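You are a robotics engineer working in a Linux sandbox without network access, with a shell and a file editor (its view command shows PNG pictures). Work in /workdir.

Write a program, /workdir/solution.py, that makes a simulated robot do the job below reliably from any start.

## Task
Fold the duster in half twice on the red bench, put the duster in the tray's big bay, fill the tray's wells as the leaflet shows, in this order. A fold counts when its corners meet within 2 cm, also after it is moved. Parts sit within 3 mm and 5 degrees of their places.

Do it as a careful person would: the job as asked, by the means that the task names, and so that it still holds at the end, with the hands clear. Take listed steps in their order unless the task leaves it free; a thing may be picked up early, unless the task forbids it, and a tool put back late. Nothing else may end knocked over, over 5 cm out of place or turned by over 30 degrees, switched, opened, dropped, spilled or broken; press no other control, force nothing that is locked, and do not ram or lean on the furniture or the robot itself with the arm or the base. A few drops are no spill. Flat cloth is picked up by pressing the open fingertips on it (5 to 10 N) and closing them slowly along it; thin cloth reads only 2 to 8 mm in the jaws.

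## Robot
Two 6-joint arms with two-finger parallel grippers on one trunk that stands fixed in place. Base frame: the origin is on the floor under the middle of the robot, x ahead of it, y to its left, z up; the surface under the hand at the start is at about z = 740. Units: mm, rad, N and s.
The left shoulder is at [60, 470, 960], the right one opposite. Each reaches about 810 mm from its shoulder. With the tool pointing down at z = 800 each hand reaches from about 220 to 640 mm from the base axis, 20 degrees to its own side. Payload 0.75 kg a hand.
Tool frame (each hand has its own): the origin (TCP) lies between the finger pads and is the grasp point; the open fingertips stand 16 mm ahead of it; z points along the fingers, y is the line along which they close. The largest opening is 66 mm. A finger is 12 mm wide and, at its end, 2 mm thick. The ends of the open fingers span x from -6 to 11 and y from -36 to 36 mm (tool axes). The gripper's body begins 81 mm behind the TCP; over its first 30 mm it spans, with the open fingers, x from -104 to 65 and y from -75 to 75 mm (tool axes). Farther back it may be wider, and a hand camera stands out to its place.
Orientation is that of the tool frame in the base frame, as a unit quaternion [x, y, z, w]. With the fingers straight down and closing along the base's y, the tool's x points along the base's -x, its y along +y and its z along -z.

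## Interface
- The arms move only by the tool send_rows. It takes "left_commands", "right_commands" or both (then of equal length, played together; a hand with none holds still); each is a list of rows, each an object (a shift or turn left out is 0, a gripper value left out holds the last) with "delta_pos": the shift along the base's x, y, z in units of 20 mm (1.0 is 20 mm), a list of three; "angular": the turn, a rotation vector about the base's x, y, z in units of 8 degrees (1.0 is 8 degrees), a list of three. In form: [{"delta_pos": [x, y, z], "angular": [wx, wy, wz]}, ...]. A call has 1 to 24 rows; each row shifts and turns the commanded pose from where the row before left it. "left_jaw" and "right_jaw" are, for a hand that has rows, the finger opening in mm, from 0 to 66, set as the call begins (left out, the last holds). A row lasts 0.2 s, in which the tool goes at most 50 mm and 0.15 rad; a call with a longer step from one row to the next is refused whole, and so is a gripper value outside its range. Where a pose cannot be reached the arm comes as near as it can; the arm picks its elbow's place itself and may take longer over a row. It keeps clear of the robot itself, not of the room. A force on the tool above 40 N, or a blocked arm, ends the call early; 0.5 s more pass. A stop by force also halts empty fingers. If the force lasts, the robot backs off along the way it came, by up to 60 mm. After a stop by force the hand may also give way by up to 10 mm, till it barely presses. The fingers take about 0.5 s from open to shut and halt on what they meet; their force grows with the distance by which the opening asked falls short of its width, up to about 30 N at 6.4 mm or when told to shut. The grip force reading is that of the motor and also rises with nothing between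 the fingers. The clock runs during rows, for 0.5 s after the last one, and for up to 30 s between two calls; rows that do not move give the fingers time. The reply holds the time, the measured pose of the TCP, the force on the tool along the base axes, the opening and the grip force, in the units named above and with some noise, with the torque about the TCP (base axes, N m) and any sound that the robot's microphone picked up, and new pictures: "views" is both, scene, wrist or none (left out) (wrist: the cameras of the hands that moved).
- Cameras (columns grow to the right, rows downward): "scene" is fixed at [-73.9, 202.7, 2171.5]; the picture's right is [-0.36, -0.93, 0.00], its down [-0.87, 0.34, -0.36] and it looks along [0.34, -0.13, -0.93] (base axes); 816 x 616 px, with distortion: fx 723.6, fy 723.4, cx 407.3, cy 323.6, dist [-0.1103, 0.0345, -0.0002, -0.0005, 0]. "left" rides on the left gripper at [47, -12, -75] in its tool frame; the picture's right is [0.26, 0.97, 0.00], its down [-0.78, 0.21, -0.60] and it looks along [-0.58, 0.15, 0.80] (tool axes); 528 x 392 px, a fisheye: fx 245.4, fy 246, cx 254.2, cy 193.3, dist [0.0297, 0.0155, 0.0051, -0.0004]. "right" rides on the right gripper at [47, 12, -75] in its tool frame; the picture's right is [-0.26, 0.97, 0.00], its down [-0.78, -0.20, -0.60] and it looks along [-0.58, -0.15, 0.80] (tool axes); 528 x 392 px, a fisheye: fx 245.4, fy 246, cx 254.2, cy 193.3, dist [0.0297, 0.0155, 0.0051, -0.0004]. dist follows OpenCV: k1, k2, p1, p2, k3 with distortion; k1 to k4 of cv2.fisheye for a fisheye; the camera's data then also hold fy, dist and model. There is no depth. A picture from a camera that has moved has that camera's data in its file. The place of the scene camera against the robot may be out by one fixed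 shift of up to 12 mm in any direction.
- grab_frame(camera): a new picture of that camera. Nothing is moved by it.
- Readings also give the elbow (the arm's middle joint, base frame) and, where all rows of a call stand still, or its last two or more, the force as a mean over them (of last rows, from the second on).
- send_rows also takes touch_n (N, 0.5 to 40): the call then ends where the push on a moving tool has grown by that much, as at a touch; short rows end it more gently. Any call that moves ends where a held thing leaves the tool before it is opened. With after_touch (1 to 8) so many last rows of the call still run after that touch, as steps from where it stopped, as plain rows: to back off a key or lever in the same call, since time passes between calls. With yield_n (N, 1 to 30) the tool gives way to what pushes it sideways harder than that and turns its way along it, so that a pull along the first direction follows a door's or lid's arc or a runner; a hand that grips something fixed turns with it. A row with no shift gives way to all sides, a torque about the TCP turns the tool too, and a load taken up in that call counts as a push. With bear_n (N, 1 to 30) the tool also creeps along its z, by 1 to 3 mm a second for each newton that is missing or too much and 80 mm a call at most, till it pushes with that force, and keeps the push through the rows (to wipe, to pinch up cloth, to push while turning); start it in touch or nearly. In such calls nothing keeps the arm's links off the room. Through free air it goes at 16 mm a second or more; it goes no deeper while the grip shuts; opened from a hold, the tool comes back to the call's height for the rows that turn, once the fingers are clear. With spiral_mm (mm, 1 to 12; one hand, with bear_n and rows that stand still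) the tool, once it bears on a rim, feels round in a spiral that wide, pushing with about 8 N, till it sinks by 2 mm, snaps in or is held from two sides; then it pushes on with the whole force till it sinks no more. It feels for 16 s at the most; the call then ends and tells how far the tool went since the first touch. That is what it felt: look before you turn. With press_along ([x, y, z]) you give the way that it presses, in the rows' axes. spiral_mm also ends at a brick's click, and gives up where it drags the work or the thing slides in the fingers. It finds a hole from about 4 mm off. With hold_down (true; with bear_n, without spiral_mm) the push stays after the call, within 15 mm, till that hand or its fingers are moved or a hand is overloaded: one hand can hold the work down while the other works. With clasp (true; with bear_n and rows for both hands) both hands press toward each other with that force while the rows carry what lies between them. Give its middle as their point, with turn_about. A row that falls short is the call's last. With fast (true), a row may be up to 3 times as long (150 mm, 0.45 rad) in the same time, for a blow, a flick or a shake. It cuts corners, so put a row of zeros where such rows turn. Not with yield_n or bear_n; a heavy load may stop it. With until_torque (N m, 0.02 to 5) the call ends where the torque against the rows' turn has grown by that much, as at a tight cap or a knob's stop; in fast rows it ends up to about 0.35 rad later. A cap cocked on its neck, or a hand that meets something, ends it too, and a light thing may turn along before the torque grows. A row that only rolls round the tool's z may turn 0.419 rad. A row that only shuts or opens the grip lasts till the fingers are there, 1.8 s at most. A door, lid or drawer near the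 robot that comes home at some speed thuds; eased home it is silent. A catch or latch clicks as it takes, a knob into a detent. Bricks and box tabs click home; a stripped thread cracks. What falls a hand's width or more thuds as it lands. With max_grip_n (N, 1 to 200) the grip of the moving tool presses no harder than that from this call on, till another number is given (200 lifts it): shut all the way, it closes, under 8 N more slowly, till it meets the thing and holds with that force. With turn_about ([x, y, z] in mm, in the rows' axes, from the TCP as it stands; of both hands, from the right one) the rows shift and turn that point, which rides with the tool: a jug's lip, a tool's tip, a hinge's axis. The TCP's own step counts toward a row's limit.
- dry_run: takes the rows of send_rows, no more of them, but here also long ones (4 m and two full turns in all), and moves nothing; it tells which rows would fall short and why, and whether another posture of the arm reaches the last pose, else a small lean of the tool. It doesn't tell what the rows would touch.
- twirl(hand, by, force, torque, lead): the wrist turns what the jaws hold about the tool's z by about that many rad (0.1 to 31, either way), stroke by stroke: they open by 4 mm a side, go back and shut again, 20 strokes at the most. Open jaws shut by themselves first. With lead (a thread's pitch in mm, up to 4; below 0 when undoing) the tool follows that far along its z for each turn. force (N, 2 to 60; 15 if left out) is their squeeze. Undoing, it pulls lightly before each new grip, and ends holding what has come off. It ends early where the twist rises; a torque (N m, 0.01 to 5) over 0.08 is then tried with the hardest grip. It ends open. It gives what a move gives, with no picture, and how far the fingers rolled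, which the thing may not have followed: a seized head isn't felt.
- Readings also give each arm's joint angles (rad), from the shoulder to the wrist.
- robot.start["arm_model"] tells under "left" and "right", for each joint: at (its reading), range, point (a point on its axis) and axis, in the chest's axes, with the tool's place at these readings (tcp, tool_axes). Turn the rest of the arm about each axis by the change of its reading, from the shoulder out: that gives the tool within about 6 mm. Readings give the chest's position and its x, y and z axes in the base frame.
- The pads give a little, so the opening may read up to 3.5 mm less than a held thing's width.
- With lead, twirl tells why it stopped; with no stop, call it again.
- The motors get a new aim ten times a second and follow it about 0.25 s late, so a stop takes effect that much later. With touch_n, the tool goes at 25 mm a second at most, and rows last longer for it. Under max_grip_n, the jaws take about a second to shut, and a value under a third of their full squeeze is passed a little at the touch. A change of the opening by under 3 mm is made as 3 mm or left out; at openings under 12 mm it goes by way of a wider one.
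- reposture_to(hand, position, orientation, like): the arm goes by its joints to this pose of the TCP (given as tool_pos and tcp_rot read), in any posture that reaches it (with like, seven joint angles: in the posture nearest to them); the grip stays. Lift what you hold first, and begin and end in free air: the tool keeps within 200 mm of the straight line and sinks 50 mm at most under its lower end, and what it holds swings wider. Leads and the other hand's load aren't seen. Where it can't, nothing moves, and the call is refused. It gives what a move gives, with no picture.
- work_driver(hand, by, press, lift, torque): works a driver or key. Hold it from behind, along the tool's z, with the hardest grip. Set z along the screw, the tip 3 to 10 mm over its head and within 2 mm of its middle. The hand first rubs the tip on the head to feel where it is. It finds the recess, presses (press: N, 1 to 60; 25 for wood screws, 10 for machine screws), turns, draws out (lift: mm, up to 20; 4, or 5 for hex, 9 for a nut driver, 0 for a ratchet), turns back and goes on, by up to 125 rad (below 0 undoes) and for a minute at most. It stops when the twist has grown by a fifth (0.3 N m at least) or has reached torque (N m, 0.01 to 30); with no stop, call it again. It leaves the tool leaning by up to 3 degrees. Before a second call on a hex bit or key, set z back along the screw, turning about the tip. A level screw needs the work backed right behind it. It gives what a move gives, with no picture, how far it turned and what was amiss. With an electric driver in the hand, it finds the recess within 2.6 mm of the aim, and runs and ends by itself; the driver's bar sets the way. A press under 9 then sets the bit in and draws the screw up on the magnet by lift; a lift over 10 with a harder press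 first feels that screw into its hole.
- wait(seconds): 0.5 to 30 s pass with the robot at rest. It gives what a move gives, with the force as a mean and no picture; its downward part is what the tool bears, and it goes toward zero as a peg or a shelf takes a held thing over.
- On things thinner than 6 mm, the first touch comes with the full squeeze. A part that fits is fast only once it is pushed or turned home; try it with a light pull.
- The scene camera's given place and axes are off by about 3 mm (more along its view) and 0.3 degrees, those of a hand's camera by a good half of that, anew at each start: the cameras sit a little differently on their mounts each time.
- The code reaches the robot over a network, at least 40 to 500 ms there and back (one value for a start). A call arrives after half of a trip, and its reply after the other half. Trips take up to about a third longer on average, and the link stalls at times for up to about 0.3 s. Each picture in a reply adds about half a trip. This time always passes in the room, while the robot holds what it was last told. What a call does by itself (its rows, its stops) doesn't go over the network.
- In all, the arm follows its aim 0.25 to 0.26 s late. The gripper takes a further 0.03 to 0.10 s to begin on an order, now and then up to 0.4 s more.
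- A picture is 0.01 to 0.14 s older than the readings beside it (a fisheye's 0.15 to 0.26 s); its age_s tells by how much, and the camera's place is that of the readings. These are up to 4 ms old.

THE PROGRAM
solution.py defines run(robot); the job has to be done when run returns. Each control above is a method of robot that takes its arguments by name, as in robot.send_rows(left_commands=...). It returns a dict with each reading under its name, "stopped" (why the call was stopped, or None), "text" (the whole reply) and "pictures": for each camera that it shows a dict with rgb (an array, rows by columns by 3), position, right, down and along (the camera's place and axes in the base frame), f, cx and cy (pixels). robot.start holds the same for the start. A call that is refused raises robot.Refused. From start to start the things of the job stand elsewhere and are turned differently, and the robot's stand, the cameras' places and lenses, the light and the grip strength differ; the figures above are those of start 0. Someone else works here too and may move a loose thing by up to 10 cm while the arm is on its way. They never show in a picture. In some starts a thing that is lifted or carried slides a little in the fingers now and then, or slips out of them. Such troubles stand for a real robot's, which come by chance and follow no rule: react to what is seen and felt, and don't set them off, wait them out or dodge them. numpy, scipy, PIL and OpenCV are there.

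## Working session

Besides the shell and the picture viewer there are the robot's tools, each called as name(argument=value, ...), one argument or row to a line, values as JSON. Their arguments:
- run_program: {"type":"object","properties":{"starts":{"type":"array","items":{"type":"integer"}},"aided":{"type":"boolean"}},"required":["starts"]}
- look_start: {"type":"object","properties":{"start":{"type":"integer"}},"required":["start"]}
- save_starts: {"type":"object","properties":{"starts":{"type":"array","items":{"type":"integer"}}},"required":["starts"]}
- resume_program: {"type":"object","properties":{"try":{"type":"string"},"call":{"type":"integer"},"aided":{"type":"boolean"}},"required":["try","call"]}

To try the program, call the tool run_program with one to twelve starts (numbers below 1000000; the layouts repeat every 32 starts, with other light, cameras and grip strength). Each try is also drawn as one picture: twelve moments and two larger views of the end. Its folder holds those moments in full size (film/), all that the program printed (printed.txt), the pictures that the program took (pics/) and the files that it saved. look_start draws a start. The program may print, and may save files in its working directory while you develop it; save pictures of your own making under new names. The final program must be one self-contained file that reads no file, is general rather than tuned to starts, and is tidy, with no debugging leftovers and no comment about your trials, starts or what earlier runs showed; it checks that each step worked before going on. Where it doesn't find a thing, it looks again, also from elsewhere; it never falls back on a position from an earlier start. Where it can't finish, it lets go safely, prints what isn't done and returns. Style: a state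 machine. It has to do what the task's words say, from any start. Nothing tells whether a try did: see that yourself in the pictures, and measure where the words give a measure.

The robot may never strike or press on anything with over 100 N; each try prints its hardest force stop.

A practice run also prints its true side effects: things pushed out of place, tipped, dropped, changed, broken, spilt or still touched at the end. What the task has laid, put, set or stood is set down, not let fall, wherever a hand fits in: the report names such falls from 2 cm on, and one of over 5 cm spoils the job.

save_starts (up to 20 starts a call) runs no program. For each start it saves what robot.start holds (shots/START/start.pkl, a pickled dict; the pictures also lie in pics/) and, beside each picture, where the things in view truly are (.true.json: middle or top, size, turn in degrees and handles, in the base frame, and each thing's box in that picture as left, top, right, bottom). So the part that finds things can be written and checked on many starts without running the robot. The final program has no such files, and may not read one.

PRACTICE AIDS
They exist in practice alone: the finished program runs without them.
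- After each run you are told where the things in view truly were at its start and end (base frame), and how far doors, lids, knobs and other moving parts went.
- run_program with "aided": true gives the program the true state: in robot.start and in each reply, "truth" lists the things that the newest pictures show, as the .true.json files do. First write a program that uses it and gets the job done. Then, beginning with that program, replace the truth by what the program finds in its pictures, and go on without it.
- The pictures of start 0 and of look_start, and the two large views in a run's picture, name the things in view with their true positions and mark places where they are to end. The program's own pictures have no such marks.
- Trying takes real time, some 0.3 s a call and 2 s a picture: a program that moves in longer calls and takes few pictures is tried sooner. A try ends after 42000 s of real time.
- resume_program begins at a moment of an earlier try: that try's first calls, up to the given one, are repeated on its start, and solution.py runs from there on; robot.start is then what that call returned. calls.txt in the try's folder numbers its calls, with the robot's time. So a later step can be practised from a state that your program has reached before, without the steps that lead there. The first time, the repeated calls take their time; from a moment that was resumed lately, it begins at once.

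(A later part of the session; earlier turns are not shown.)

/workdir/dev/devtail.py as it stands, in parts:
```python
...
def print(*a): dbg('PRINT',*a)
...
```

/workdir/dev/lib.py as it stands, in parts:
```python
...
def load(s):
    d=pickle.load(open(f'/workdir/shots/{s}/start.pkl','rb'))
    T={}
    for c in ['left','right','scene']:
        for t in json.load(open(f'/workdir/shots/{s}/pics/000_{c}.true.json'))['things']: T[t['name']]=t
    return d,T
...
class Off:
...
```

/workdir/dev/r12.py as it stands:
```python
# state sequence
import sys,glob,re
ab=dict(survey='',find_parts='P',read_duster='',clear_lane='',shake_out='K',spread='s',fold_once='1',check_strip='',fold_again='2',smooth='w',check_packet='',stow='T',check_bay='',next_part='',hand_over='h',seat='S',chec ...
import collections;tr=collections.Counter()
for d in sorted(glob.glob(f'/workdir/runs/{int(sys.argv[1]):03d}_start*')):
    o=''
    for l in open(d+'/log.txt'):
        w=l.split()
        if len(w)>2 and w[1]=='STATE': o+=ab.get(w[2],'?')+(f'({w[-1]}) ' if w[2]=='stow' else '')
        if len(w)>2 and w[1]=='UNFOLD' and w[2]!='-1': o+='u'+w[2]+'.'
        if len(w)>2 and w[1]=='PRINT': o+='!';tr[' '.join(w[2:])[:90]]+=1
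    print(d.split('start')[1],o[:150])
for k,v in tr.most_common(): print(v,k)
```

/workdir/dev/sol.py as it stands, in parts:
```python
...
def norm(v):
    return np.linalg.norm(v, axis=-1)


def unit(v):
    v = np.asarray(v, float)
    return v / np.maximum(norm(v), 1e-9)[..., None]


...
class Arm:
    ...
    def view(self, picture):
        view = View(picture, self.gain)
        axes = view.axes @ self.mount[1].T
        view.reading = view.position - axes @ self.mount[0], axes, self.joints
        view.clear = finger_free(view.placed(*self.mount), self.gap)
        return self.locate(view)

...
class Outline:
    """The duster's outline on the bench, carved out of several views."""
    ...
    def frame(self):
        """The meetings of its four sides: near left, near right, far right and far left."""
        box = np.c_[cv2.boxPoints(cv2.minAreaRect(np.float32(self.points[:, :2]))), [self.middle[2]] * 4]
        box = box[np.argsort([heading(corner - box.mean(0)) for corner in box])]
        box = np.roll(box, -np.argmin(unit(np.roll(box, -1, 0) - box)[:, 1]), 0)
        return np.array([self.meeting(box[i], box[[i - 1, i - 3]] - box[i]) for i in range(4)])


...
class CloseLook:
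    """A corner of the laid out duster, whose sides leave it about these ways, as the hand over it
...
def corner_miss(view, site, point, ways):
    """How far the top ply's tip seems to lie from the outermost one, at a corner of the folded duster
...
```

```bash
cd /workdir/dev; cat lib.py; sed -i "s/unfold='U')/unfold='U',ready_hem='r',uncover='C')/" r12.py; cat > t16.py <<'E'
import pickle,sys,time
from lib import *
import sol
D=pickle.load(open('/workdir/tmp/peeks.pkl','rb'))
import collections
print(collections.Counter((d['run'],d['tag'],d['a']) for d in D))
print(D[0].keys())
E
python3 t16.py
```

```text
import pickle,json,numpy as np,cv2
def load(s):
    d=pickle.load(open(f'/workdir/shots/{s}/start.pkl','rb'))
    T={}
    for c in ['left','right','scene']:
        for t in json.load(open(f'/workdir/shots/{s}/pics/000_{c}.true.json'))['things']: T[t['name']]=t
    return d,T
def loadpic(path):
    p=json.load(open(path[:-4]+'.json')); p['rgb']=cv2.imread(path)[:,:,::-1].copy(); return p
class Cam:
    def __init__(s,p):
        s.p=np.array(p['position'],float); R=np.array([p['right'],p['down'],p['along']],float).T
        u,_,v=np.linalg.svd(R); s.R=u@v
        s.f=np.array([p['f'],p.get('fy',p['f'])]); s.c=np.array([p['cx'],p['cy']]); s.d=np.array(p['dist'],float); s.fish=p['model']=='fisheye'; s.rgb=p['rgb']
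        s.K=np.array([[s.f[0],0,s.c[0]],[0,s.f[1],s.c[1]],[0,0,1]])
    def proj(s,P):
        P=np.asarray(P,float); q=(P-s.p)@s.R
        if s.fish:
            r=np.hypot(q[...,0],q[...,1])+1e-9; t=np.arctan2(r,q[...,2]); t2=t*t
            td=t*(1+t2*(s.d[0]+t2*(s.d[1]+t2*(s.d[2]+t2*s.d[3]))))
            return q[...,:2]*(td/r)[...,None]*s.f+s.c
        x=q[...,0]/q[...,2]; y=q[...,1]/q[...,2]; r2=x*x+y*y; k1,k2,p1,p2,k3=s.d
        g=1+r2*(k1+r2*(k2+r2*k3))
        return np.stack([x*g+2*p1*x*y+p2*(r2+2*x*x),y*g+p1*(r2+2*y*y)+2*p2*x*y],-1)*s.f+s.c
    def rays(s,uv):
        uv=np.asarray(uv,float); sh=uv.shape[:-1]; a=uv.reshape(-1,1,2)
        n=(cv2.fisheye.undistortPoints(a,s.K,s.d) if s.fish else cv2.undistortPoints(a,s.K,s.d)).reshape(-1,2)
        r=np.c_[n,np.ones(len(n))]; r/=np.linalg.norm(r,axis=1)[:,None]
        return (r@s.R.T).reshape(sh+(3,))
    def hit(s,uv,z):
        r=s.rays(uv); return s.p+r*((z-s.p[2])/r[...,2])[...,None]
    def plane(s,o,u,v,w,h,interp=cv2.INTER_CUBIC):
        P=np.asarray(o,float)+np.arange(w)[None,:,None]*np.asarray(u,float)+np.arange(h)[:,None,None]*np.asarray(v,float)
        m=s.proj(P).astype(np.float32)
        return cv2.remap(s.rgb,m[...,0],m[...,1],interp)
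    def top(s,x0,x1,y0,y1,z,res=1.):
        return s.plane([x1,y1,z],[0,-res,0],[-res,0,0],int((y1-y0)/res),int((x1-x0)/res))
def save(n,rgb): cv2.imwrite('/workdir/tmp/'+n,np.ascontiguousarray(rgb[:,:,::-1]) if rgb.ndim==3 else rgb)
def grid(ims,n):
    ims=list(ims)
    while len(ims)%n: ims.append(np.zeros_like(ims[0]))
    return np.vstack([np.hstack(ims[i:i+n]) for i in range(0,len(ims),n)])
def label(im,t):
    im=np.ascontiguousarray(im); cv2.putText(im,str(t),(3,14),0,.5,(0,255,255),1); return im
import glob
np.set_printoptions(suppress=True,linewidth=180,precision=2)
def rundir(n,s=None):
    return sorted(glob.glob(f'/workdir/runs/{int(n):03d}_start{s if s is not None else "*"}')+glob.glob(f'/workdir/runs/{int(n):03d}_start{s}_*'))[0]
class Log:
    def __init__(s,n,st=None):
        s.dir=rundir(n,st);s.ch={};s.L,s.S=pickle.load(open(s.dir+'/log.pkl','rb'))
    def reply(s,i):
        r=dict(s.L[i][2]);r['pictures']={k:{**p,'rgb':cv2.imdecode(s.raw(p['rgb']),1)} for k,p in r['pictures'].items()};return r
    def raw(s,k):
        if not isinstance(k,int): return k
        if k//40 not in s.ch: s.ch[k//40]=pickle.load(open(s.dir+'/pics%d.pkl'%(k//40),'rb'))
        return s.ch[k//40][k%40]
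    def pic(s,i,cam=None):
        P=s.reply(i)['pictures'];return P[cam] if cam else next(iter(P.values()))
    def idx(s,cam,a=0,b=10**9): return [i for i,l in enumerate(s.L) if cam in l[2]['pictures'] and a<=i<=b]
def fitto(im,w,h): return cv2.resize(im,(w,h),interpolation=cv2.INTER_AREA if w<im.shape[1] else cv2.INTER_CUBIC)
class Off:
    "offline rig with the calibration of a run"
    def __init__(s,n,st,cal=None):
        import sol,types
        s.l=l=Log(n,st);c=[x for x in (Log(cal,st) if cal else l).S if x[2]=='calib'][-1][3:]
        s.rig=g=sol.Rig(types.SimpleNamespace(start=l.reply(0)))
        g.scene_error=np.array(c[2])
        for a,e in zip(g.arms,c[3:]): a.error=np.array(e)
        s.site=sol.Site(np.array(c[0]),np.array(c[1]))
    def at(s,i):
        while 'left_tool_pos' not in s.l.L[i][2]: i-=1
        for a in s.rig.arms: a.read(s.l.L[i][2]);a.resync()
    def view(s,i):
        s.at(i);c,p=next(iter(s.l.reply(i)['pictures'].items()))
        return s.rig.scene_view(p) if c=='scene' else getattr(s.rig,c).view(p)
Counter({('055', 'X', 0): 22, ('055', 'X', 25): 22, ('056', 'X', 0): 20, ('056', 'Y', 0): 20, ('057', 'X', 0): 20, ('057', 'X', 2): 20, ('058', 'X', 0): 19, ('058', 'X', 10): 19, ('058', 'X', 20): 19, ('057', 'X', 1): 17, ('055', 'near', 0): 12, ('055', 'near', 25): 12, ('057', 'near', 0): 12, ('058', 'X', 1): 12, ('056', 'near', 0): 7})
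dict_keys(['run', 'st', 'i', 'F', 'C', 'tag', 'a', 'view', 'site', 'ol'])
```

```bash
cd /workdir/dev; cat > t16.py <<'E'
import pickle,sys,time,glob,json
from lib import *
import sol
from sol import unit,norm
D=pickle.load(open('/workdir/tmp/peeks.pkl','rb'))
for d in D:
    if d['run']=='058' and d['tag']=='X' and d['a']==0:
        F=d['F'];C=d['C'];t=time.time()
        m=sol.corner_miss(d['view'],d['site'],F[0],unit(F[[3,1]]-F[0]))
        print(d['st'],d['i'],round(m,1),round(norm(C[:,None]-C).max(),1),round(time.time()-t,2))
# strips
print('strips')
for dd in sorted(glob.glob('/workdir/runs/058_start*')):
    st=dd.split('start')[-1];o=Off('058',st);S=o.l.S
    for k,s in enumerate(S):
        if s[2]=='state' and s[3]=='fold_again':
            ol=[x for x in S[:k] if x[2]=='outline'][-1]
            O=sol.Outline.__new__(sol.Outline);O.points=ol[3];O.middle=ol[3].mean(0);F=O.frame();C=ol[5]
            ii=[i for i in range(ol[0]+1,ol[0]+12) if o.l.L[i][2]['pictures']][:2]
            out=[]
            for i,(p,w) in zip(ii,((F[0],unit(F[[3,1]]-F[0])),(F[1],unit(F[[2,0]]-F[1])))):
                v=o.view(i)
                try:
                    cl=sol.CloseLook(v,o.site,p,w);sol.VERBOSE=False
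                    out.append((round(sol.corner_miss(v,o.site,cl.point,w),1),round(cl.blunt,1)))
                except sol.Trouble as e: out.append(str(e))
            Dm=norm(C[:,None]-C);L=np.argsort(-C[:,1])
            print(st,s[0],out,Dm[L[0],L[1]].round(1),Dm[L[2],L[3]].round(1))
E
python3 t16.py
```

```text
166 474 22.6 18.5 0.16
166 613 20.3 54.3 0.14
167 292 inf 30.3 0.13
167 780 inf 48.1 0.14
167 933 22.0 29.4 0.14
168 560 21.2 19.2 0.14
169 519 21.6 25.7 0.15
170 385 inf 22.1 0.14
171 400 11.1 17.5 0.13
172 360 11.2 14.2 0.14
172 615 13.6 18.1 0.14
173 276 10.4 10.9 0.13
174 541 20.2 25.6 0.14
174 757 8.3 22.6 0.18
175 591 16.2 30.0 0.14
175 808 inf 77.5 0.14
176 215 7.6 16.9 0.14
177 347 16.6 22.1 0.13
177 567 5.7 13.4 0.14
strips
166 422 [(np.float64(7.0), np.float64(4.4)), (np.float64(19.5), np.float64(3.5))] 3.6 9.1
166 560 [(np.float64(15.9), np.float64(8.4)), (np.float64(7.5), np.float64(0.1))] 23.0 13.6
167 223 [(np.float64(8.6), np.float64(2.0)), (np.float64(15.1), np.float64(9.0))] 13.1 26.9
167 729 [(np.float64(11.2), np.float64(4.6)), (np.float64(15.2), np.float64(1.8))] 4.2 9.1
167 882 [(np.float64(20.3), np.float64(-0.5)), (inf, np.float64(0.6))] 21.8 18.0
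168 234 [(np.float64(26.6), np.float64(-0.1)), (np.float64(1.9), np.float64(3.1))] 23.2 7.1
168 500 [(np.float64(10.1), np.float64(-0.3)), (np.float64(3.0), np.float64(1.4))] 5.7 9.2
169 467 [(np.float64(10.4), np.float64(3.5)), (np.float64(7.0), np.float64(5.8))] 5.9 14.4
170 322 [(np.float64(13.5), np.float64(3.9)), (np.float64(12.9), np.float64(8.6))] 13.0 12.7
171 346 [(np.float64(5.3), np.float64(1.0)), (np.float64(10.8), np.float64(3.3))] 3.6 6.4
172 289 [(np.float64(25.2), np.float64(1.8)), (np.float64(2.9), np.float64(-0.2))] 9.3 4.5
172 552 [(np.float64(15.7), np.float64(0.7)), (np.float64(3.3), np.float64(2.1))] 7.5 19.6
173 224 [(np.float64(3.3), np.float64(2.1)), (np.float64(2.1), np.float64(0.5))] 4.6 5.5
174 237 [(np.float64(4.0), np.float64(2.0)), (np.float64(6.7), np.float64(3.2))] 3.0 10.7
174 489 [(np.float64(4.3), np.float64(0.2)), (np.float64(14.0), np.float64(2.7))] 9.4 15.1
174 627 [(np.float64(6.5), np.float64(2.7)), (np.float64(1.8), np.float64(1.4))] 14.5 3.2
174 698 [(inf, np.float64(1.5)), (np.float64(13.1), np.float64(7.1))] 30.7 18.6
175 350 [(np.float64(4.7), np.float64(1.3)), (np.float64(23.2), np.float64(0.6))] 5.4 18.5
175 521 [(np.float64(4.5), np.float64(1.0)), (np.float64(2.6), np.float64(1.7))] 7.3 1.7
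175 747 [(np.float64(21.4), np.float64(0.6)), (np.float64(7.5), np.float64(2.1))] 13.4 11.9
176 162 [(np.float64(6.1), np.float64(2.1)), (np.float64(8.1), np.float64(5.5))] 7.1 13.0
177 280 [(np.float64(24.0), np.float64(0.4)), (np.float64(9.8), np.float64(1.3))] 13.9 11.2
177 510 [(np.float64(14.4), np.float64(-0.3)), (np.float64(11.7), np.float64(-0.6))] 8.3 12.1
```

run_program(
  starts=[178,179,180,181,182,183,184,185,186,187,188,189],
  aided=true,
)

```text
start 178: the program ran to its end; ended at 1839 s after 923 calls; force stops 0; side effects: none; picture: runs/059_start178/film.png
truly, at the start (base frame, mm): duster middle [531.0, -23.0, 756.0], its own corners [[486.0, 87.0, 741.0], [523.0, -11.0, 741.0], [608.0, -186.0, 741.0], [490.0, 13.0, 743.0]], 29% lying open; red bench top [640.0, -50.0, 740.0], turned -90.0 degrees; tray's big bay top [581.0, -355.0, 748.0], turned -90.0 degrees; oil bottle middle [527.0, 276.0, 785.0], turned 114.0 degrees; beeswax tin middle [413.0, 464.0, 758.0], turned -5.0 degrees; soap bottle middle [644.0, 410.0, 785.0], turned -152.0 degrees; black filler stick middle [677.0, 143.0, 768.0], turned -142.0 degrees; red filler stick middle [519.0, 166.0, 768.0], turned -74.0 degrees; cream filler stick middle [758.0, 321.0, 768.0], turned -99.0 degrees; cork rubber middle [412.0, 259.0, 765.0], turned 180.0 degrees; wooden kit tray middle [518.0, -355.0, 756.0], turned -90.0 degrees
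truly, at the end (base frame, mm): duster middle [574.0, -367.0, 751.0], its own corners [[486.0, -304.0, 753.0], [498.0, -302.0, 766.0], [492.0, -308.0, 761.0], [489.0, -304.0, 749.0]], 26% lying open; red bench top [640.0, -50.0, 740.0], turned -90.0 degrees; tray's big bay top [581.0, -355.0, 748.0], turned -90.0 degrees; oil bottle middle [524.0, 342.0, 785.0], turned 118.0 degrees; beeswax tin middle [413.0, 464.0, 758.0], turned -5.0 degrees; soap bottle middle [644.0, 410.0, 785.0], turned -152.0 degrees; black filler stick middle [687.0, 485.0, 768.0], turned -131.0 degrees; red filler stick middle [523.0, 463.0, 768.0], turned -3.0 degrees; cream filler stick middle [758.0, 321.0, 768.0], turned -99.0 degrees; cork rubber middle [344.0, 522.0, 765.0], turned -169.0 degrees; wooden kit tray middle [518.0, -355.0, 756.0], turned -90.0 degrees

start 179: the program ran to its end; ended at 1638 s after 847 calls; force stops 0; side effects: none; picture: runs/059_start179/film.png
truly, at the start (base frame, mm): duster middle [525.0, -107.0, 755.0], its own corners [[499.0, 5.0, 741.0], [537.0, -79.0, 741.0], [556.0, -251.0, 741.0], [450.0, -110.0, 741.0]], 28% lying open; red bench top [590.0, -100.0, 740.0], turned -90.0 degrees; tray's big bay top [531.0, -405.0, 748.0], turned -90.0 degrees; oil bottle middle [423.0, 274.0, 785.0], turned 57.0 degrees; beeswax tin middle [441.0, 82.0, 758.0], turned 17.0 degrees; soap bottle middle [375.0, 424.0, 785.0], turned 87.0 degrees; black filler stick middle [508.0, 115.0, 768.0], turned 85.0 degrees; red filler stick middle [316.0, 266.0, 768.0], turned 120.0 degrees; cream filler stick middle [306.0, 213.0, 768.0], turned 142.0 degrees; cork rubber middle [613.0, 219.0, 765.0], turned -145.0 degrees; wooden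 kit tray middle [468.0, -405.0, 756.0], turned -90.0 degrees
truly, at the end (base frame, mm): duster middle [529.0, -413.0, 751.0], its own corners [[452.0, -340.0, 759.0], [466.0, -345.0, 752.0], [454.0, -347.0, 766.0], [452.0, -342.0, 757.0]], 26% lying open; red bench top [590.0, -100.0, 740.0], turned -90.0 degrees; tray's big bay top [531.0, -405.0, 748.0], turned -90.0 degrees; oil bottle middle [415.0, 338.0, 785.0], turned 67.0 degrees; beeswax tin middle [499.0, 361.0, 758.0], turned -47.0 degrees; soap bottle middle [375.0, 424.0, 785.0], turned 87.0 degrees; black filler stick middle [516.0, 458.0, 768.0], turned 88.0 degrees; red filler stick middle [317.0, 478.0, 768.0], turned -178.0 degrees; cream filler stick middle [297.0, 378.0, 768.0], turned 159.0 degrees; cork rubber middle [620.0, 456.0, 765.0], turned -91.0 degrees; wooden kit tray middle [468.0, -405.0, 756.0], turned -90.0 degrees

start 180: the program ran to its end; ended at 1292 s after 610 calls; force stops 0; side effects: none; picture: runs/059_start180/film.png
truly, at the start (base frame, mm): duster middle [462.0, 29.0, 756.0], its own corners [[459.0, 164.0, 741.0], [483.0, 65.0, 741.0], [529.0, -130.0, 741.0], [409.0, 46.0, 741.0]], 31% lying open; red bench top [590.0, 0.0, 740.0], turned -90.0 degrees; tray's big bay top [531.0, -305.0, 748.0], turned -90.0 degrees; oil bottle middle [299.0, 344.0, 785.0], turned -74.0 degrees; beeswax tin middle [331.0, 259.0, 758.0], turned -4.0 degrees; soap bottle middle [385.0, 165.0, 785.0], turned -54.0 degrees; black filler stick middle [532.0, 403.0, 768.0], turned -118.0 degrees; red filler stick middle [600.0, 329.0, 768.0], turned 14.0 degrees; cream filler stick middle [674.0, 453.0, 768.0], turned 167.0 degrees; cork rubber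 middle [563.0, 500.0, 765.0], turned 77.0 degrees; wooden kit tray middle [468.0, -305.0, 756.0], turned -90.0 degrees
truly, at the end (base frame, mm): duster middle [577.0, -315.0, 762.0], its own corners [[614.0, -214.0, 751.0], [609.0, -257.0, 756.0], [594.0, -230.0, 752.0], [618.0, -236.0, 749.0]], 16% lying open; red bench top [590.0, 0.0, 740.0], turned -90.0 degrees; tray's big bay top [531.0, -305.0, 748.0], turned -90.0 degrees; oil bottle middle [299.0, 344.0, 785.0], turned -74.0 degrees; beeswax tin middle [376.0, 380.0, 758.0], turned 11.0 degrees; soap bottle middle [453.0, 339.0, 785.0], turned -32.0 degrees; black filler stick middle [532.0, 403.0, 768.0], turned -118.0 degrees; red filler stick middle [600.0, 329.0, 768.0], turned 14.0 degrees; cream filler stick middle [674.0, 453.0, 768.0], turned 167.0 degrees; cork rubber middle [563.0, 500.0, 765.0], turned 77.0 degrees; wooden kit tray middle [468.0, -305.0, 756.0], turned -90.0 degrees

start 181: the program ran to its end; ended at 1643 s after 858 calls; force stops 2, the hardest at 50 N; side effects: none; picture: runs/059_start181/film.png
truly, at the start (base frame, mm): duster middle [623.0, -59.0, 757.0], its own corners [[571.0, 30.0, 741.0], [616.0, -45.0, 741.0], [713.0, -195.0, 741.0], [572.0, -4.0, 768.0]], 25% lying open; red bench top [640.0, -50.0, 740.0], turned -90.0 degrees; tray's big bay top [581.0, -355.0, 748.0], turned -90.0 degrees; oil bottle middle [707.0, 234.0, 785.0], turned 40.0 degrees; beeswax tin middle [457.0, 79.0, 758.0], turned 98.0 degrees; soap bottle middle [686.0, 149.0, 785.0], turned 84.0 degrees; black filler stick middle [498.0, 291.0, 768.0], turned -166.0 degrees; red filler stick middle [344.0, 390.0, 768.0], turned -56.0 degrees; cream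 filler stick middle [428.0, 244.0, 768.0], turned 144.0 degrees; cork rubber middle [359.0, 288.0, 765.0], turned 159.0 degrees
truly, at the end (base frame, mm): duster middle [575.0, -364.0, 752.0], its own corners [[494.0, -291.0, 752.0], [493.0, -298.0, 751.0], [492.0, -302.0, 765.0], [496.0, -292.0, 763.0]], 25% lying open; red bench top [640.0, -50.0, 740.0], turned -90.0 degrees; tray's big bay top [581.0, -355.0, 748.0], turned -90.0 degrees; oil bottle middle [707.0, 234.0, 785.0], turned 40.0 degrees; beeswax tin middle [465.0, 343.0, 758.0], turned 112.0 degrees; soap bottle middle [685.0, 345.0, 785.0], turned 64.0 degrees; black filler stick middle [503.0, 464.0, 768.0], turned 177.0 degrees; red filler stick middle [344.0, 390.0, 768.0], turned -56.0 degrees; cream filler stick middle [441.0, 543.0, 768.0], turned -170.0 degrees; cork rubber middle [341.0, 483.0, 765.0], turned -177.0 degrees; wooden kit tray middle [518.0, -355.0, 756.0], turned -90.0 degrees

start 182: the program ran to its end; ended at 1663 s after 656 calls; force stops 1, the hardest at 41 N; side effects: none; picture: runs/059_start182/film.png
truly, at the start (base frame, mm): duster middle [506.0, 67.0, 755.0], its own corners [[482.0, 208.0, 742.0], [515.0, 98.0, 741.0], [614.0, -60.0, 741.0], [429.0, 93.0, 741.0]], 28% lying open; red bench top [590.0, 50.0, 740.0], turned -90.0 degrees; tray's big bay top [531.0, -255.0, 748.0], turned -90.0 degrees; oil bottle middle [442.0, 487.0, 785.0], turned 83.0 degrees; beeswax tin middle [616.0, 336.0, 758.0], turned 38.0 degrees; soap bottle middle [311.0, 432.0, 785.0], turned 178.0 degrees; black filler stick middle [522.0, 355.0, 768.0], turned 7.0 degrees; red filler stick middle [478.0, 411.0, 768.0], turned -10.0 degrees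; cream filler stick middle [396.0, 343.0, 768.0], turned 170.0 degrees; cork rubber middle [633.0, 427.0, 765.0], turned 68.0 degrees; wooden kit tray middle [468.0, -255.0, 756.0], turned -90.0 degrees
truly, at the end (base frame, mm): duster middle [307.0, 39.0, 755.0], its own corners [[266.0, 110.0, 751.0], [258.0, 103.0, 741.0], [242.0, 89.0, 741.0], [268.0, 100.0, 742.0]], 17% lying open; red bench top [590.0, 50.0, 740.0], turned -90.0 degrees; tray's big bay top [531.0, -255.0, 748.0], turned -90.0 degrees; oil bottle middle [442.0, 487.0, 785.0], turned 83.0 degrees; beeswax tin middle [616.0, 336.0, 758.0], turned 38.0 degrees; soap bottle middle [311.0, 432.0, 785.0], turned 178.0 degrees; black filler stick middle [522.0, 355.0, 768.0], turned 7.0 degrees; red filler stick middle [478.0, 411.0, 768.0], turned -10.0 degrees; cream filler stick middle [396.0, 343.0, 768.0], turned 170.0 degrees; cork rubber middle [633.0, 427.0, 765.0], turned 68.0 degrees; wooden kit tray middle [468.0, -255.0, 756.0], turned -90.0 degrees

start 183: the program ran to its end; ended at 1522 s after 758 calls; force stops 0; side effects: none; picture: runs/059_start183/film.png
truly, at the start (base frame, mm): duster middle [586.0, 29.0, 756.0], its own corners [[571.0, 133.0, 741.0], [582.0, 24.0, 740.0], [630.0, -106.0, 768.0], [572.0, 85.0, 772.0]], 20% lying open; red bench top [640.0, 0.0, 740.0], turned -90.0 degrees; tray's big bay top [581.0, -305.0, 748.0], turned -90.0 degrees; oil bottle middle [738.0, 367.0, 785.0], turned 39.0 degrees; beeswax tin middle [543.0, 181.0, 758.0], turned 79.0 degrees; soap bottle middle [437.0, 346.0, 785.0], turned 47.0 degrees; black filler stick middle [637.0, 511.0, 768.0], turned -52.0 degrees; red filler stick middle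 [370.0, 215.0, 768.0], turned -142.0 degrees; cream filler stick middle [438.0, 462.0, 768.0], turned -127.0 degrees; cork rubber middle [643.0, 275.0, 765.0], turned -116.0 degrees; wooden kit tray middle [518.0, -305.0, 756.0], turned -90.0 degrees
truly, at the end (base frame, mm): duster middle [609.0, -294.0, 758.0], its own corners [[635.0, -198.0, 770.0], [634.0, -206.0, 759.0], [643.0, -204.0, 762.0], [659.0, -199.0, 759.0]], 16% lying open; red bench top [640.0, 0.0, 740.0], turned -90.0 degrees; tray's big bay top [581.0, -305.0, 748.0], turned -90.0 degrees; oil bottle middle [738.0, 367.0, 785.0], turned 39.0 degrees; beeswax tin middle [543.0, 344.0, 758.0], turned 74.0 degrees; soap bottle middle [437.0, 346.0, 785.0], turned 47.0 degrees; black filler stick middle [637.0, 511.0, 768.0], turned -52.0 degrees; red filler stick middle [359.0, 482.0, 768.0], turned -88.0 degrees; cream filler stick middle [438.0, 462.0, 768.0], turned -127.0 degrees; cork rubber middle [662.0, 425.0, 765.0], turned -114.0 degrees; wooden kit tray middle [518.0, -305.0, 756.0], turned -90.0 degrees

start 184: the program ran to its end; ended at 1275 s after 566 calls; force stops 0; side effects: none; picture: runs/059_start184/film.png
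truly, at the start (base frame, mm): duster middle [451.0, 9.0, 758.0], its own corners [[377.0, 108.0, 741.0], [442.0, 40.0, 741.0], [514.0, -133.0, 741.0], [383.0, 34.0, 747.0]], 27% lying open; red bench top [590.0, 0.0, 740.0], turned -90.0 degrees; tray's big bay top [531.0, -305.0, 748.0], turned -90.0 degrees; oil bottle middle [587.0, 505.0, 785.0], turned 15.0 degrees; beeswax tin middle [322.0, 267.0, 758.0], turned 168.0 degrees; soap bottle middle [384.0, 448.0, 785.0], turned -89.0 degrees; black filler stick middle [712.0, 379.0, 768.0], turned 149.0 degrees; red filler stick middle [492.0, 252.0, 768.0], turned 163.0 degrees; cream filler stick middle [612.0, 178.0, 768.0], turned 69.0 degrees; cork rubber middle [630.0, 272.0, 765.0], turned 65.0 degrees; wooden kit tray middle [468.0, -305.0, 756.0], turned -90.0 degrees
truly, at the end (base frame, mm): duster middle [379.0, 30.0, 743.0], its own corners [[304.0, 97.0, 741.0], [309.0, 114.0, 749.0], [307.0, 111.0, 749.0], [310.0, 98.0, 741.0]], 27% lying open; red bench top [590.0, 0.0, 740.0], turned -90.0 degrees; tray's big bay top [531.0, -305.0, 748.0], turned -90.0 degrees; oil bottle middle [587.0, 505.0, 785.0], turned 15.0 degrees; beeswax tin middle [319.0, 332.0, 758.0], turned 139.0 degrees; soap bottle middle [384.0, 448.0, 785.0], turned -89.0 degrees; black filler stick middle [712.0, 379.0, 768.0], turned 149.0 degrees; red filler stick middle [499.0, 452.0, 768.0], turned 178.0 degrees; cream filler stick middle [620.0, 371.0, 768.0], turned 80.0 degrees; cork rubber middle [659.0, 455.0, 765.0], turned 170.0 degrees; wooden kit tray middle [468.0, -305.0, 756.0], turned -90.0 degrees

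start 185: the program ran to its end; ended at 1419 s after 629 calls; force stops 0; side effects: none; picture: runs/059_start185/film.png
truly, at the start (base frame, mm): duster middle [524.0, -48.0, 755.0], its own corners [[461.0, 49.0, 741.0], [498.0, -48.0, 741.0], [620.0, -175.0, 741.0], [464.0, -51.0, 741.0]], 30% lying open; red bench top [590.0, -50.0, 740.0], turned -90.0 degrees; tray's big bay top [531.0, -355.0, 748.0], turned -90.0 degrees; oil bottle middle [612.0, 221.0, 785.0], turned 102.0 degrees; beeswax tin middle [609.0, 147.0, 758.0], turned 151.0 degrees; soap bottle middle [309.0, 380.0, 785.0], turned -26.0 degrees; black filler stick middle [465.0, 317.0, 768.0], turned 86.0 degrees; red filler stick middle [301.0, 273.0, 768.0], turned 154.0 degrees; cream filler stick middle [383.0, 248.0, 768.0], turned -86.0 degrees; cork rubber middle [550.0, 378.0, 765.0], turned 25.0 degrees; wooden kit tray middle [468.0, -355.0, 756.0], turned -90.0 degrees
truly, at the end (base frame, mm): duster middle [450.0, 12.0, 757.0], its own corners [[385.0, 7.0, 764.0], [395.0, -52.0, 776.0], [366.0, 75.0, 752.0], [444.0, 23.0, 742.0]], 17% lying open; red bench top [590.0, -50.0, 740.0], turned -90.0 degrees; tray's big bay top [531.0, -355.0, 748.0], turned -90.0 degrees; oil bottle middle [617.0, 321.0, 785.0], turned 104.0 degrees; beeswax tin middle [654.0, 402.0, 758.0], turned 134.0 degrees; soap bottle middle [309.0, 380.0, 785.0], turned -26.0 degrees; black filler stick middle [465.0, 317.0, 768.0], turned 86.0 degrees; red filler stick middle [314.0, 461.0, 768.0], turned 137.0 degrees; cream filler stick middle [394.0, 502.0, 768.0], turned -84.0 degrees; cork rubber middle [550.0, 378.0, 765.0], turned 25.0 degrees; wooden kit tray middle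 [468.0, -355.0, 756.0], turned -90.0 degrees

start 186: the program ran to its end; ended at 1442 s after 685 calls; force stops 0; side effects: none; picture: runs/059_start186/film.png
truly, at the start (base frame, mm): duster middle [457.0, 16.0, 755.0], its own corners [[454.0, 121.0, 741.0], [462.0, 9.0, 741.0], [518.0, -121.0, 744.0], [423.0, 57.0, 741.0]], 24% lying open; red bench top [590.0, 0.0, 740.0], turned -90.0 degrees; tray's big bay top [531.0, -305.0, 748.0], turned -90.0 degrees; oil bottle middle [310.0, 277.0, 785.0], turned -172.0 degrees; beeswax tin middle [637.0, 426.0, 758.0], turned -25.0 degrees; soap bottle middle [734.0, 330.0, 785.0], turned 58.0 degrees; black filler stick middle [449.0, 508.0, 768.0], turned 47.0 degrees; red filler stick middle [385.0, 264.0, 768.0], turned -122.0 degrees; cream filler stick middle [551.0, 263.0, 768.0], turned -63.0 degrees; cork rubber middle [392.0, 422.0, 765.0], turned -34.0 degrees; wooden kit tray middle [468.0, -305.0, 756.0], turned -90.0 degrees
truly, at the end (base frame, mm): duster middle [529.0, -313.0, 751.0], its own corners [[455.0, -246.0, 764.0], [450.0, -239.0, 752.0], [450.0, -240.0, 757.0], [456.0, -241.0, 765.0]], 26% lying open; red bench top [590.0, 0.0, 740.0], turned -90.0 degrees; tray's big bay top [531.0, -305.0, 748.0], turned -90.0 degrees; oil bottle middle [313.0, 342.0, 785.0], turned -159.0 degrees; beeswax tin middle [637.0, 426.0, 758.0], turned -25.0 degrees; soap bottle middle [734.0, 330.0, 785.0], turned 58.0 degrees; black filler stick middle [449.0, 508.0, 768.0], turned 47.0 degrees; red filler stick middle [354.0, 523.0, 768.0], turned -81.0 degrees; cream filler stick middle [556.0, 464.0, 768.0], turned -1.0 degrees; cork rubber middle [392.0, 422.0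, 765.0], turned -34.0 degrees; wooden kit tray middle [468.0, -305.0, 756.0], turned -90.0 degrees

start 187: the program ran to its end; ended at 1555 s after 689 calls; force stops 0; side effects: none; picture: runs/059_start187/film.png
truly, at the start (base frame, mm): duster middle [450.0, -40.0, 755.0], its own corners [[356.0, 73.0, 775.0], [451.0, -32.0, 740.0], [603.0, -102.0, 741.0], [399.0, -21.0, 756.0]], 25% lying open; red bench top [590.0, -100.0, 740.0], turned -90.0 degrees; tray's big bay top [531.0, -405.0, 748.0], turned -90.0 degrees; oil bottle middle [364.0, 323.0, 785.0], turned -81.0 degrees; beeswax tin middle [374.0, 41.0, 758.0], turned 26.0 degrees; soap bottle middle [534.0, 156.0, 785.0], turned 173.0 degrees; black filler stick middle [461.0, 370.0, 768.0], turned -38.0 degrees; red filler stick middle [526.0, 255.0, 768.0], turned -63.0 degrees; cream filler stick middle [584.0, 162.0, 768.0], turned -159.0 degrees; cork rubber middle [564.0, 342.0, 765.0], turned -63.0 degrees
truly, at the end (base frame, mm): duster middle [379.0, 44.0, 743.0], its own corners [[301.0, 130.0, 741.0], [445.0, -5.0, 749.0], [303.0, 131.0, 745.0], [303.0, 132.0, 744.0]], 26% lying open; red bench top [590.0, -100.0, 740.0], turned -90.0 degrees; tray's big bay top [531.0, -405.0, 748.0], turned -90.0 degrees; oil bottle middle [364.0, 323.0, 785.0], turned -81.0 degrees; beeswax tin middle [336.0, 398.0, 758.0], turned 62.0 degrees; soap bottle middle [654.0, 338.0, 785.0], turned -167.0 degrees; black filler stick middle [461.0, 370.0, 768.0], turned -38.0 degrees; red filler stick middle [536.0, 457.0, 768.0], turned 0.0 degrees; cream filler stick middle [615.0, 457.0, 768.0], turned -40.0 degrees; cork rubber middle [564.0, 342.0, 765.0], turned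 -63.0 degrees; wooden kit tray middle [468.0, -405.0, 756.0], turned -90.0 degrees

start 188: the program ran to its end; ended at 1606 s after 757 calls; force stops 0; side effects: none; picture: runs/059_start188/film.png
truly, at the start (base frame, mm): duster middle [436.0, 12.0, 755.0], its own corners [[400.0, 124.0, 741.0], [429.0, 31.0, 740.0], [490.0, -133.0, 741.0], [380.0, 40.0, 741.0]], 28% lying open; red bench top [590.0, 0.0, 740.0], turned -90.0 degrees; tray's big bay top [531.0, -305.0, 748.0], turned -90.0 degrees; oil bottle middle [762.0, 392.0, 785.0], turned -27.0 degrees; beeswax tin middle [503.0, 380.0, 758.0], turned -121.0 degrees; soap bottle middle [630.0, 336.0, 785.0], turned 57.0 degrees; black filler stick middle [281.0, 151.0, 768.0], turned 2.0 degrees; red filler stick middle [286.0, 332.0, 768.0], turned -118.0 degrees; cream filler stick middle [365.0, 340.0, 768.0], turned -96.0 degrees; cork rubber middle [457.0, 258.0, 765.0], turned -172.0 degrees; wooden kit tray middle [468.0, -305.0, 756.0], turned -90.0 degrees
truly, at the end (base frame, mm): duster middle [540.0, 69.0, 747.0], its own corners [[370.0, -7.0, 742.0], [557.0, 204.0, 751.0], [562.0, 205.0, 766.0], [575.0, -88.0, 751.0]], 48% lying open; red bench top [590.0, 0.0, 740.0], turned -90.0 degrees; tray's big bay top [531.0, -305.0, 748.0], turned -90.0 degrees; oil bottle middle [762.0, 392.0, 785.0], turned -27.0 degrees; beeswax tin middle [503.0, 380.0, 758.0], turned -121.0 degrees; soap bottle middle [630.0, 336.0, 785.0], turned 57.0 degrees; black filler stick middle [311.0, 461.0, 768.0], turned 86.0 degrees; red filler stick middle [286.0, 332.0, 768.0], turned -118.0 degrees; cream filler stick middle [365.0, 340.0, 768.0], turned -96.0 degrees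; cork rubber middle [450.0, 461.0, 765.0], turned 179.0 degrees; wooden kit tray middle [468.0, -305.0, 756.0], turned -90.0 degrees

start 189: the program ran to its end; ended at 1427 s after 729 calls; force stops 1, the hardest at 41 N; side effects: none; picture: runs/059_start189/film.png
truly, at the start (base frame, mm): duster middle [443.0, -89.0, 755.0], its own corners [[359.0, -1.0, 741.0], [446.0, -57.0, 741.0], [582.0, -114.0, 741.0], [406.0, -152.0, 740.0]], 25% lying open; red bench top [590.0, -100.0, 740.0], turned -90.0 degrees; tray's big bay top [531.0, -405.0, 748.0], turned -90.0 degrees; oil bottle middle [529.0, 251.0, 785.0], turned 134.0 degrees; beeswax tin middle [537.0, 122.0, 758.0], turned -114.0 degrees; soap bottle middle [303.0, 152.0, 785.0], turned -2.0 degrees; black filler stick middle [604.0, 238.0, 768.0], turned -4.0 degrees; red filler stick middle [337.0, 334.0, 768.0], turned 167.0 degrees; cream filler stick middle [371.0, 273.0, 768.0], turned -25.0 degrees; cork rubber middle [420.0, 364.0, 765.0], turned 35.0 degrees; wooden kit tray middle [468.0, -405.0, 756.0], turned -90.0 degrees
truly, at the end (base frame, mm): duster middle [317.0, 3.0, 756.0], its own corners [[281.0, 59.0, 741.0], [294.0, 69.0, 740.0], [295.0, 94.0, 741.0], [271.0, 47.0, 745.0]], 19% lying open; red bench top [590.0, -100.0, 740.0], turned -90.0 degrees; tray's big bay top [531.0, -405.0, 748.0], turned -90.0 degrees; oil bottle middle [538.0, 340.0, 785.0], turned 149.0 degrees; beeswax tin middle [616.0, 380.0, 758.0], turned -164.0 degrees; soap bottle middle [476.0, 439.0, 785.0], turned 44.0 degrees; black filler stick middle [599.0, 459.0, 768.0], turned -1.0 degrees; red filler stick middle [337.0, 334.0, 768.0], turned 167.0 degrees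; cream filler stick middle [376.0, 460.0, 768.0], turned -2.0 degrees; cork rubber middle [420.0, 364.0, 765.0], turned 35.0 degrees; wooden kit tray middle [468.0, -405.0, 756.0], turned -90.0 degrees
```

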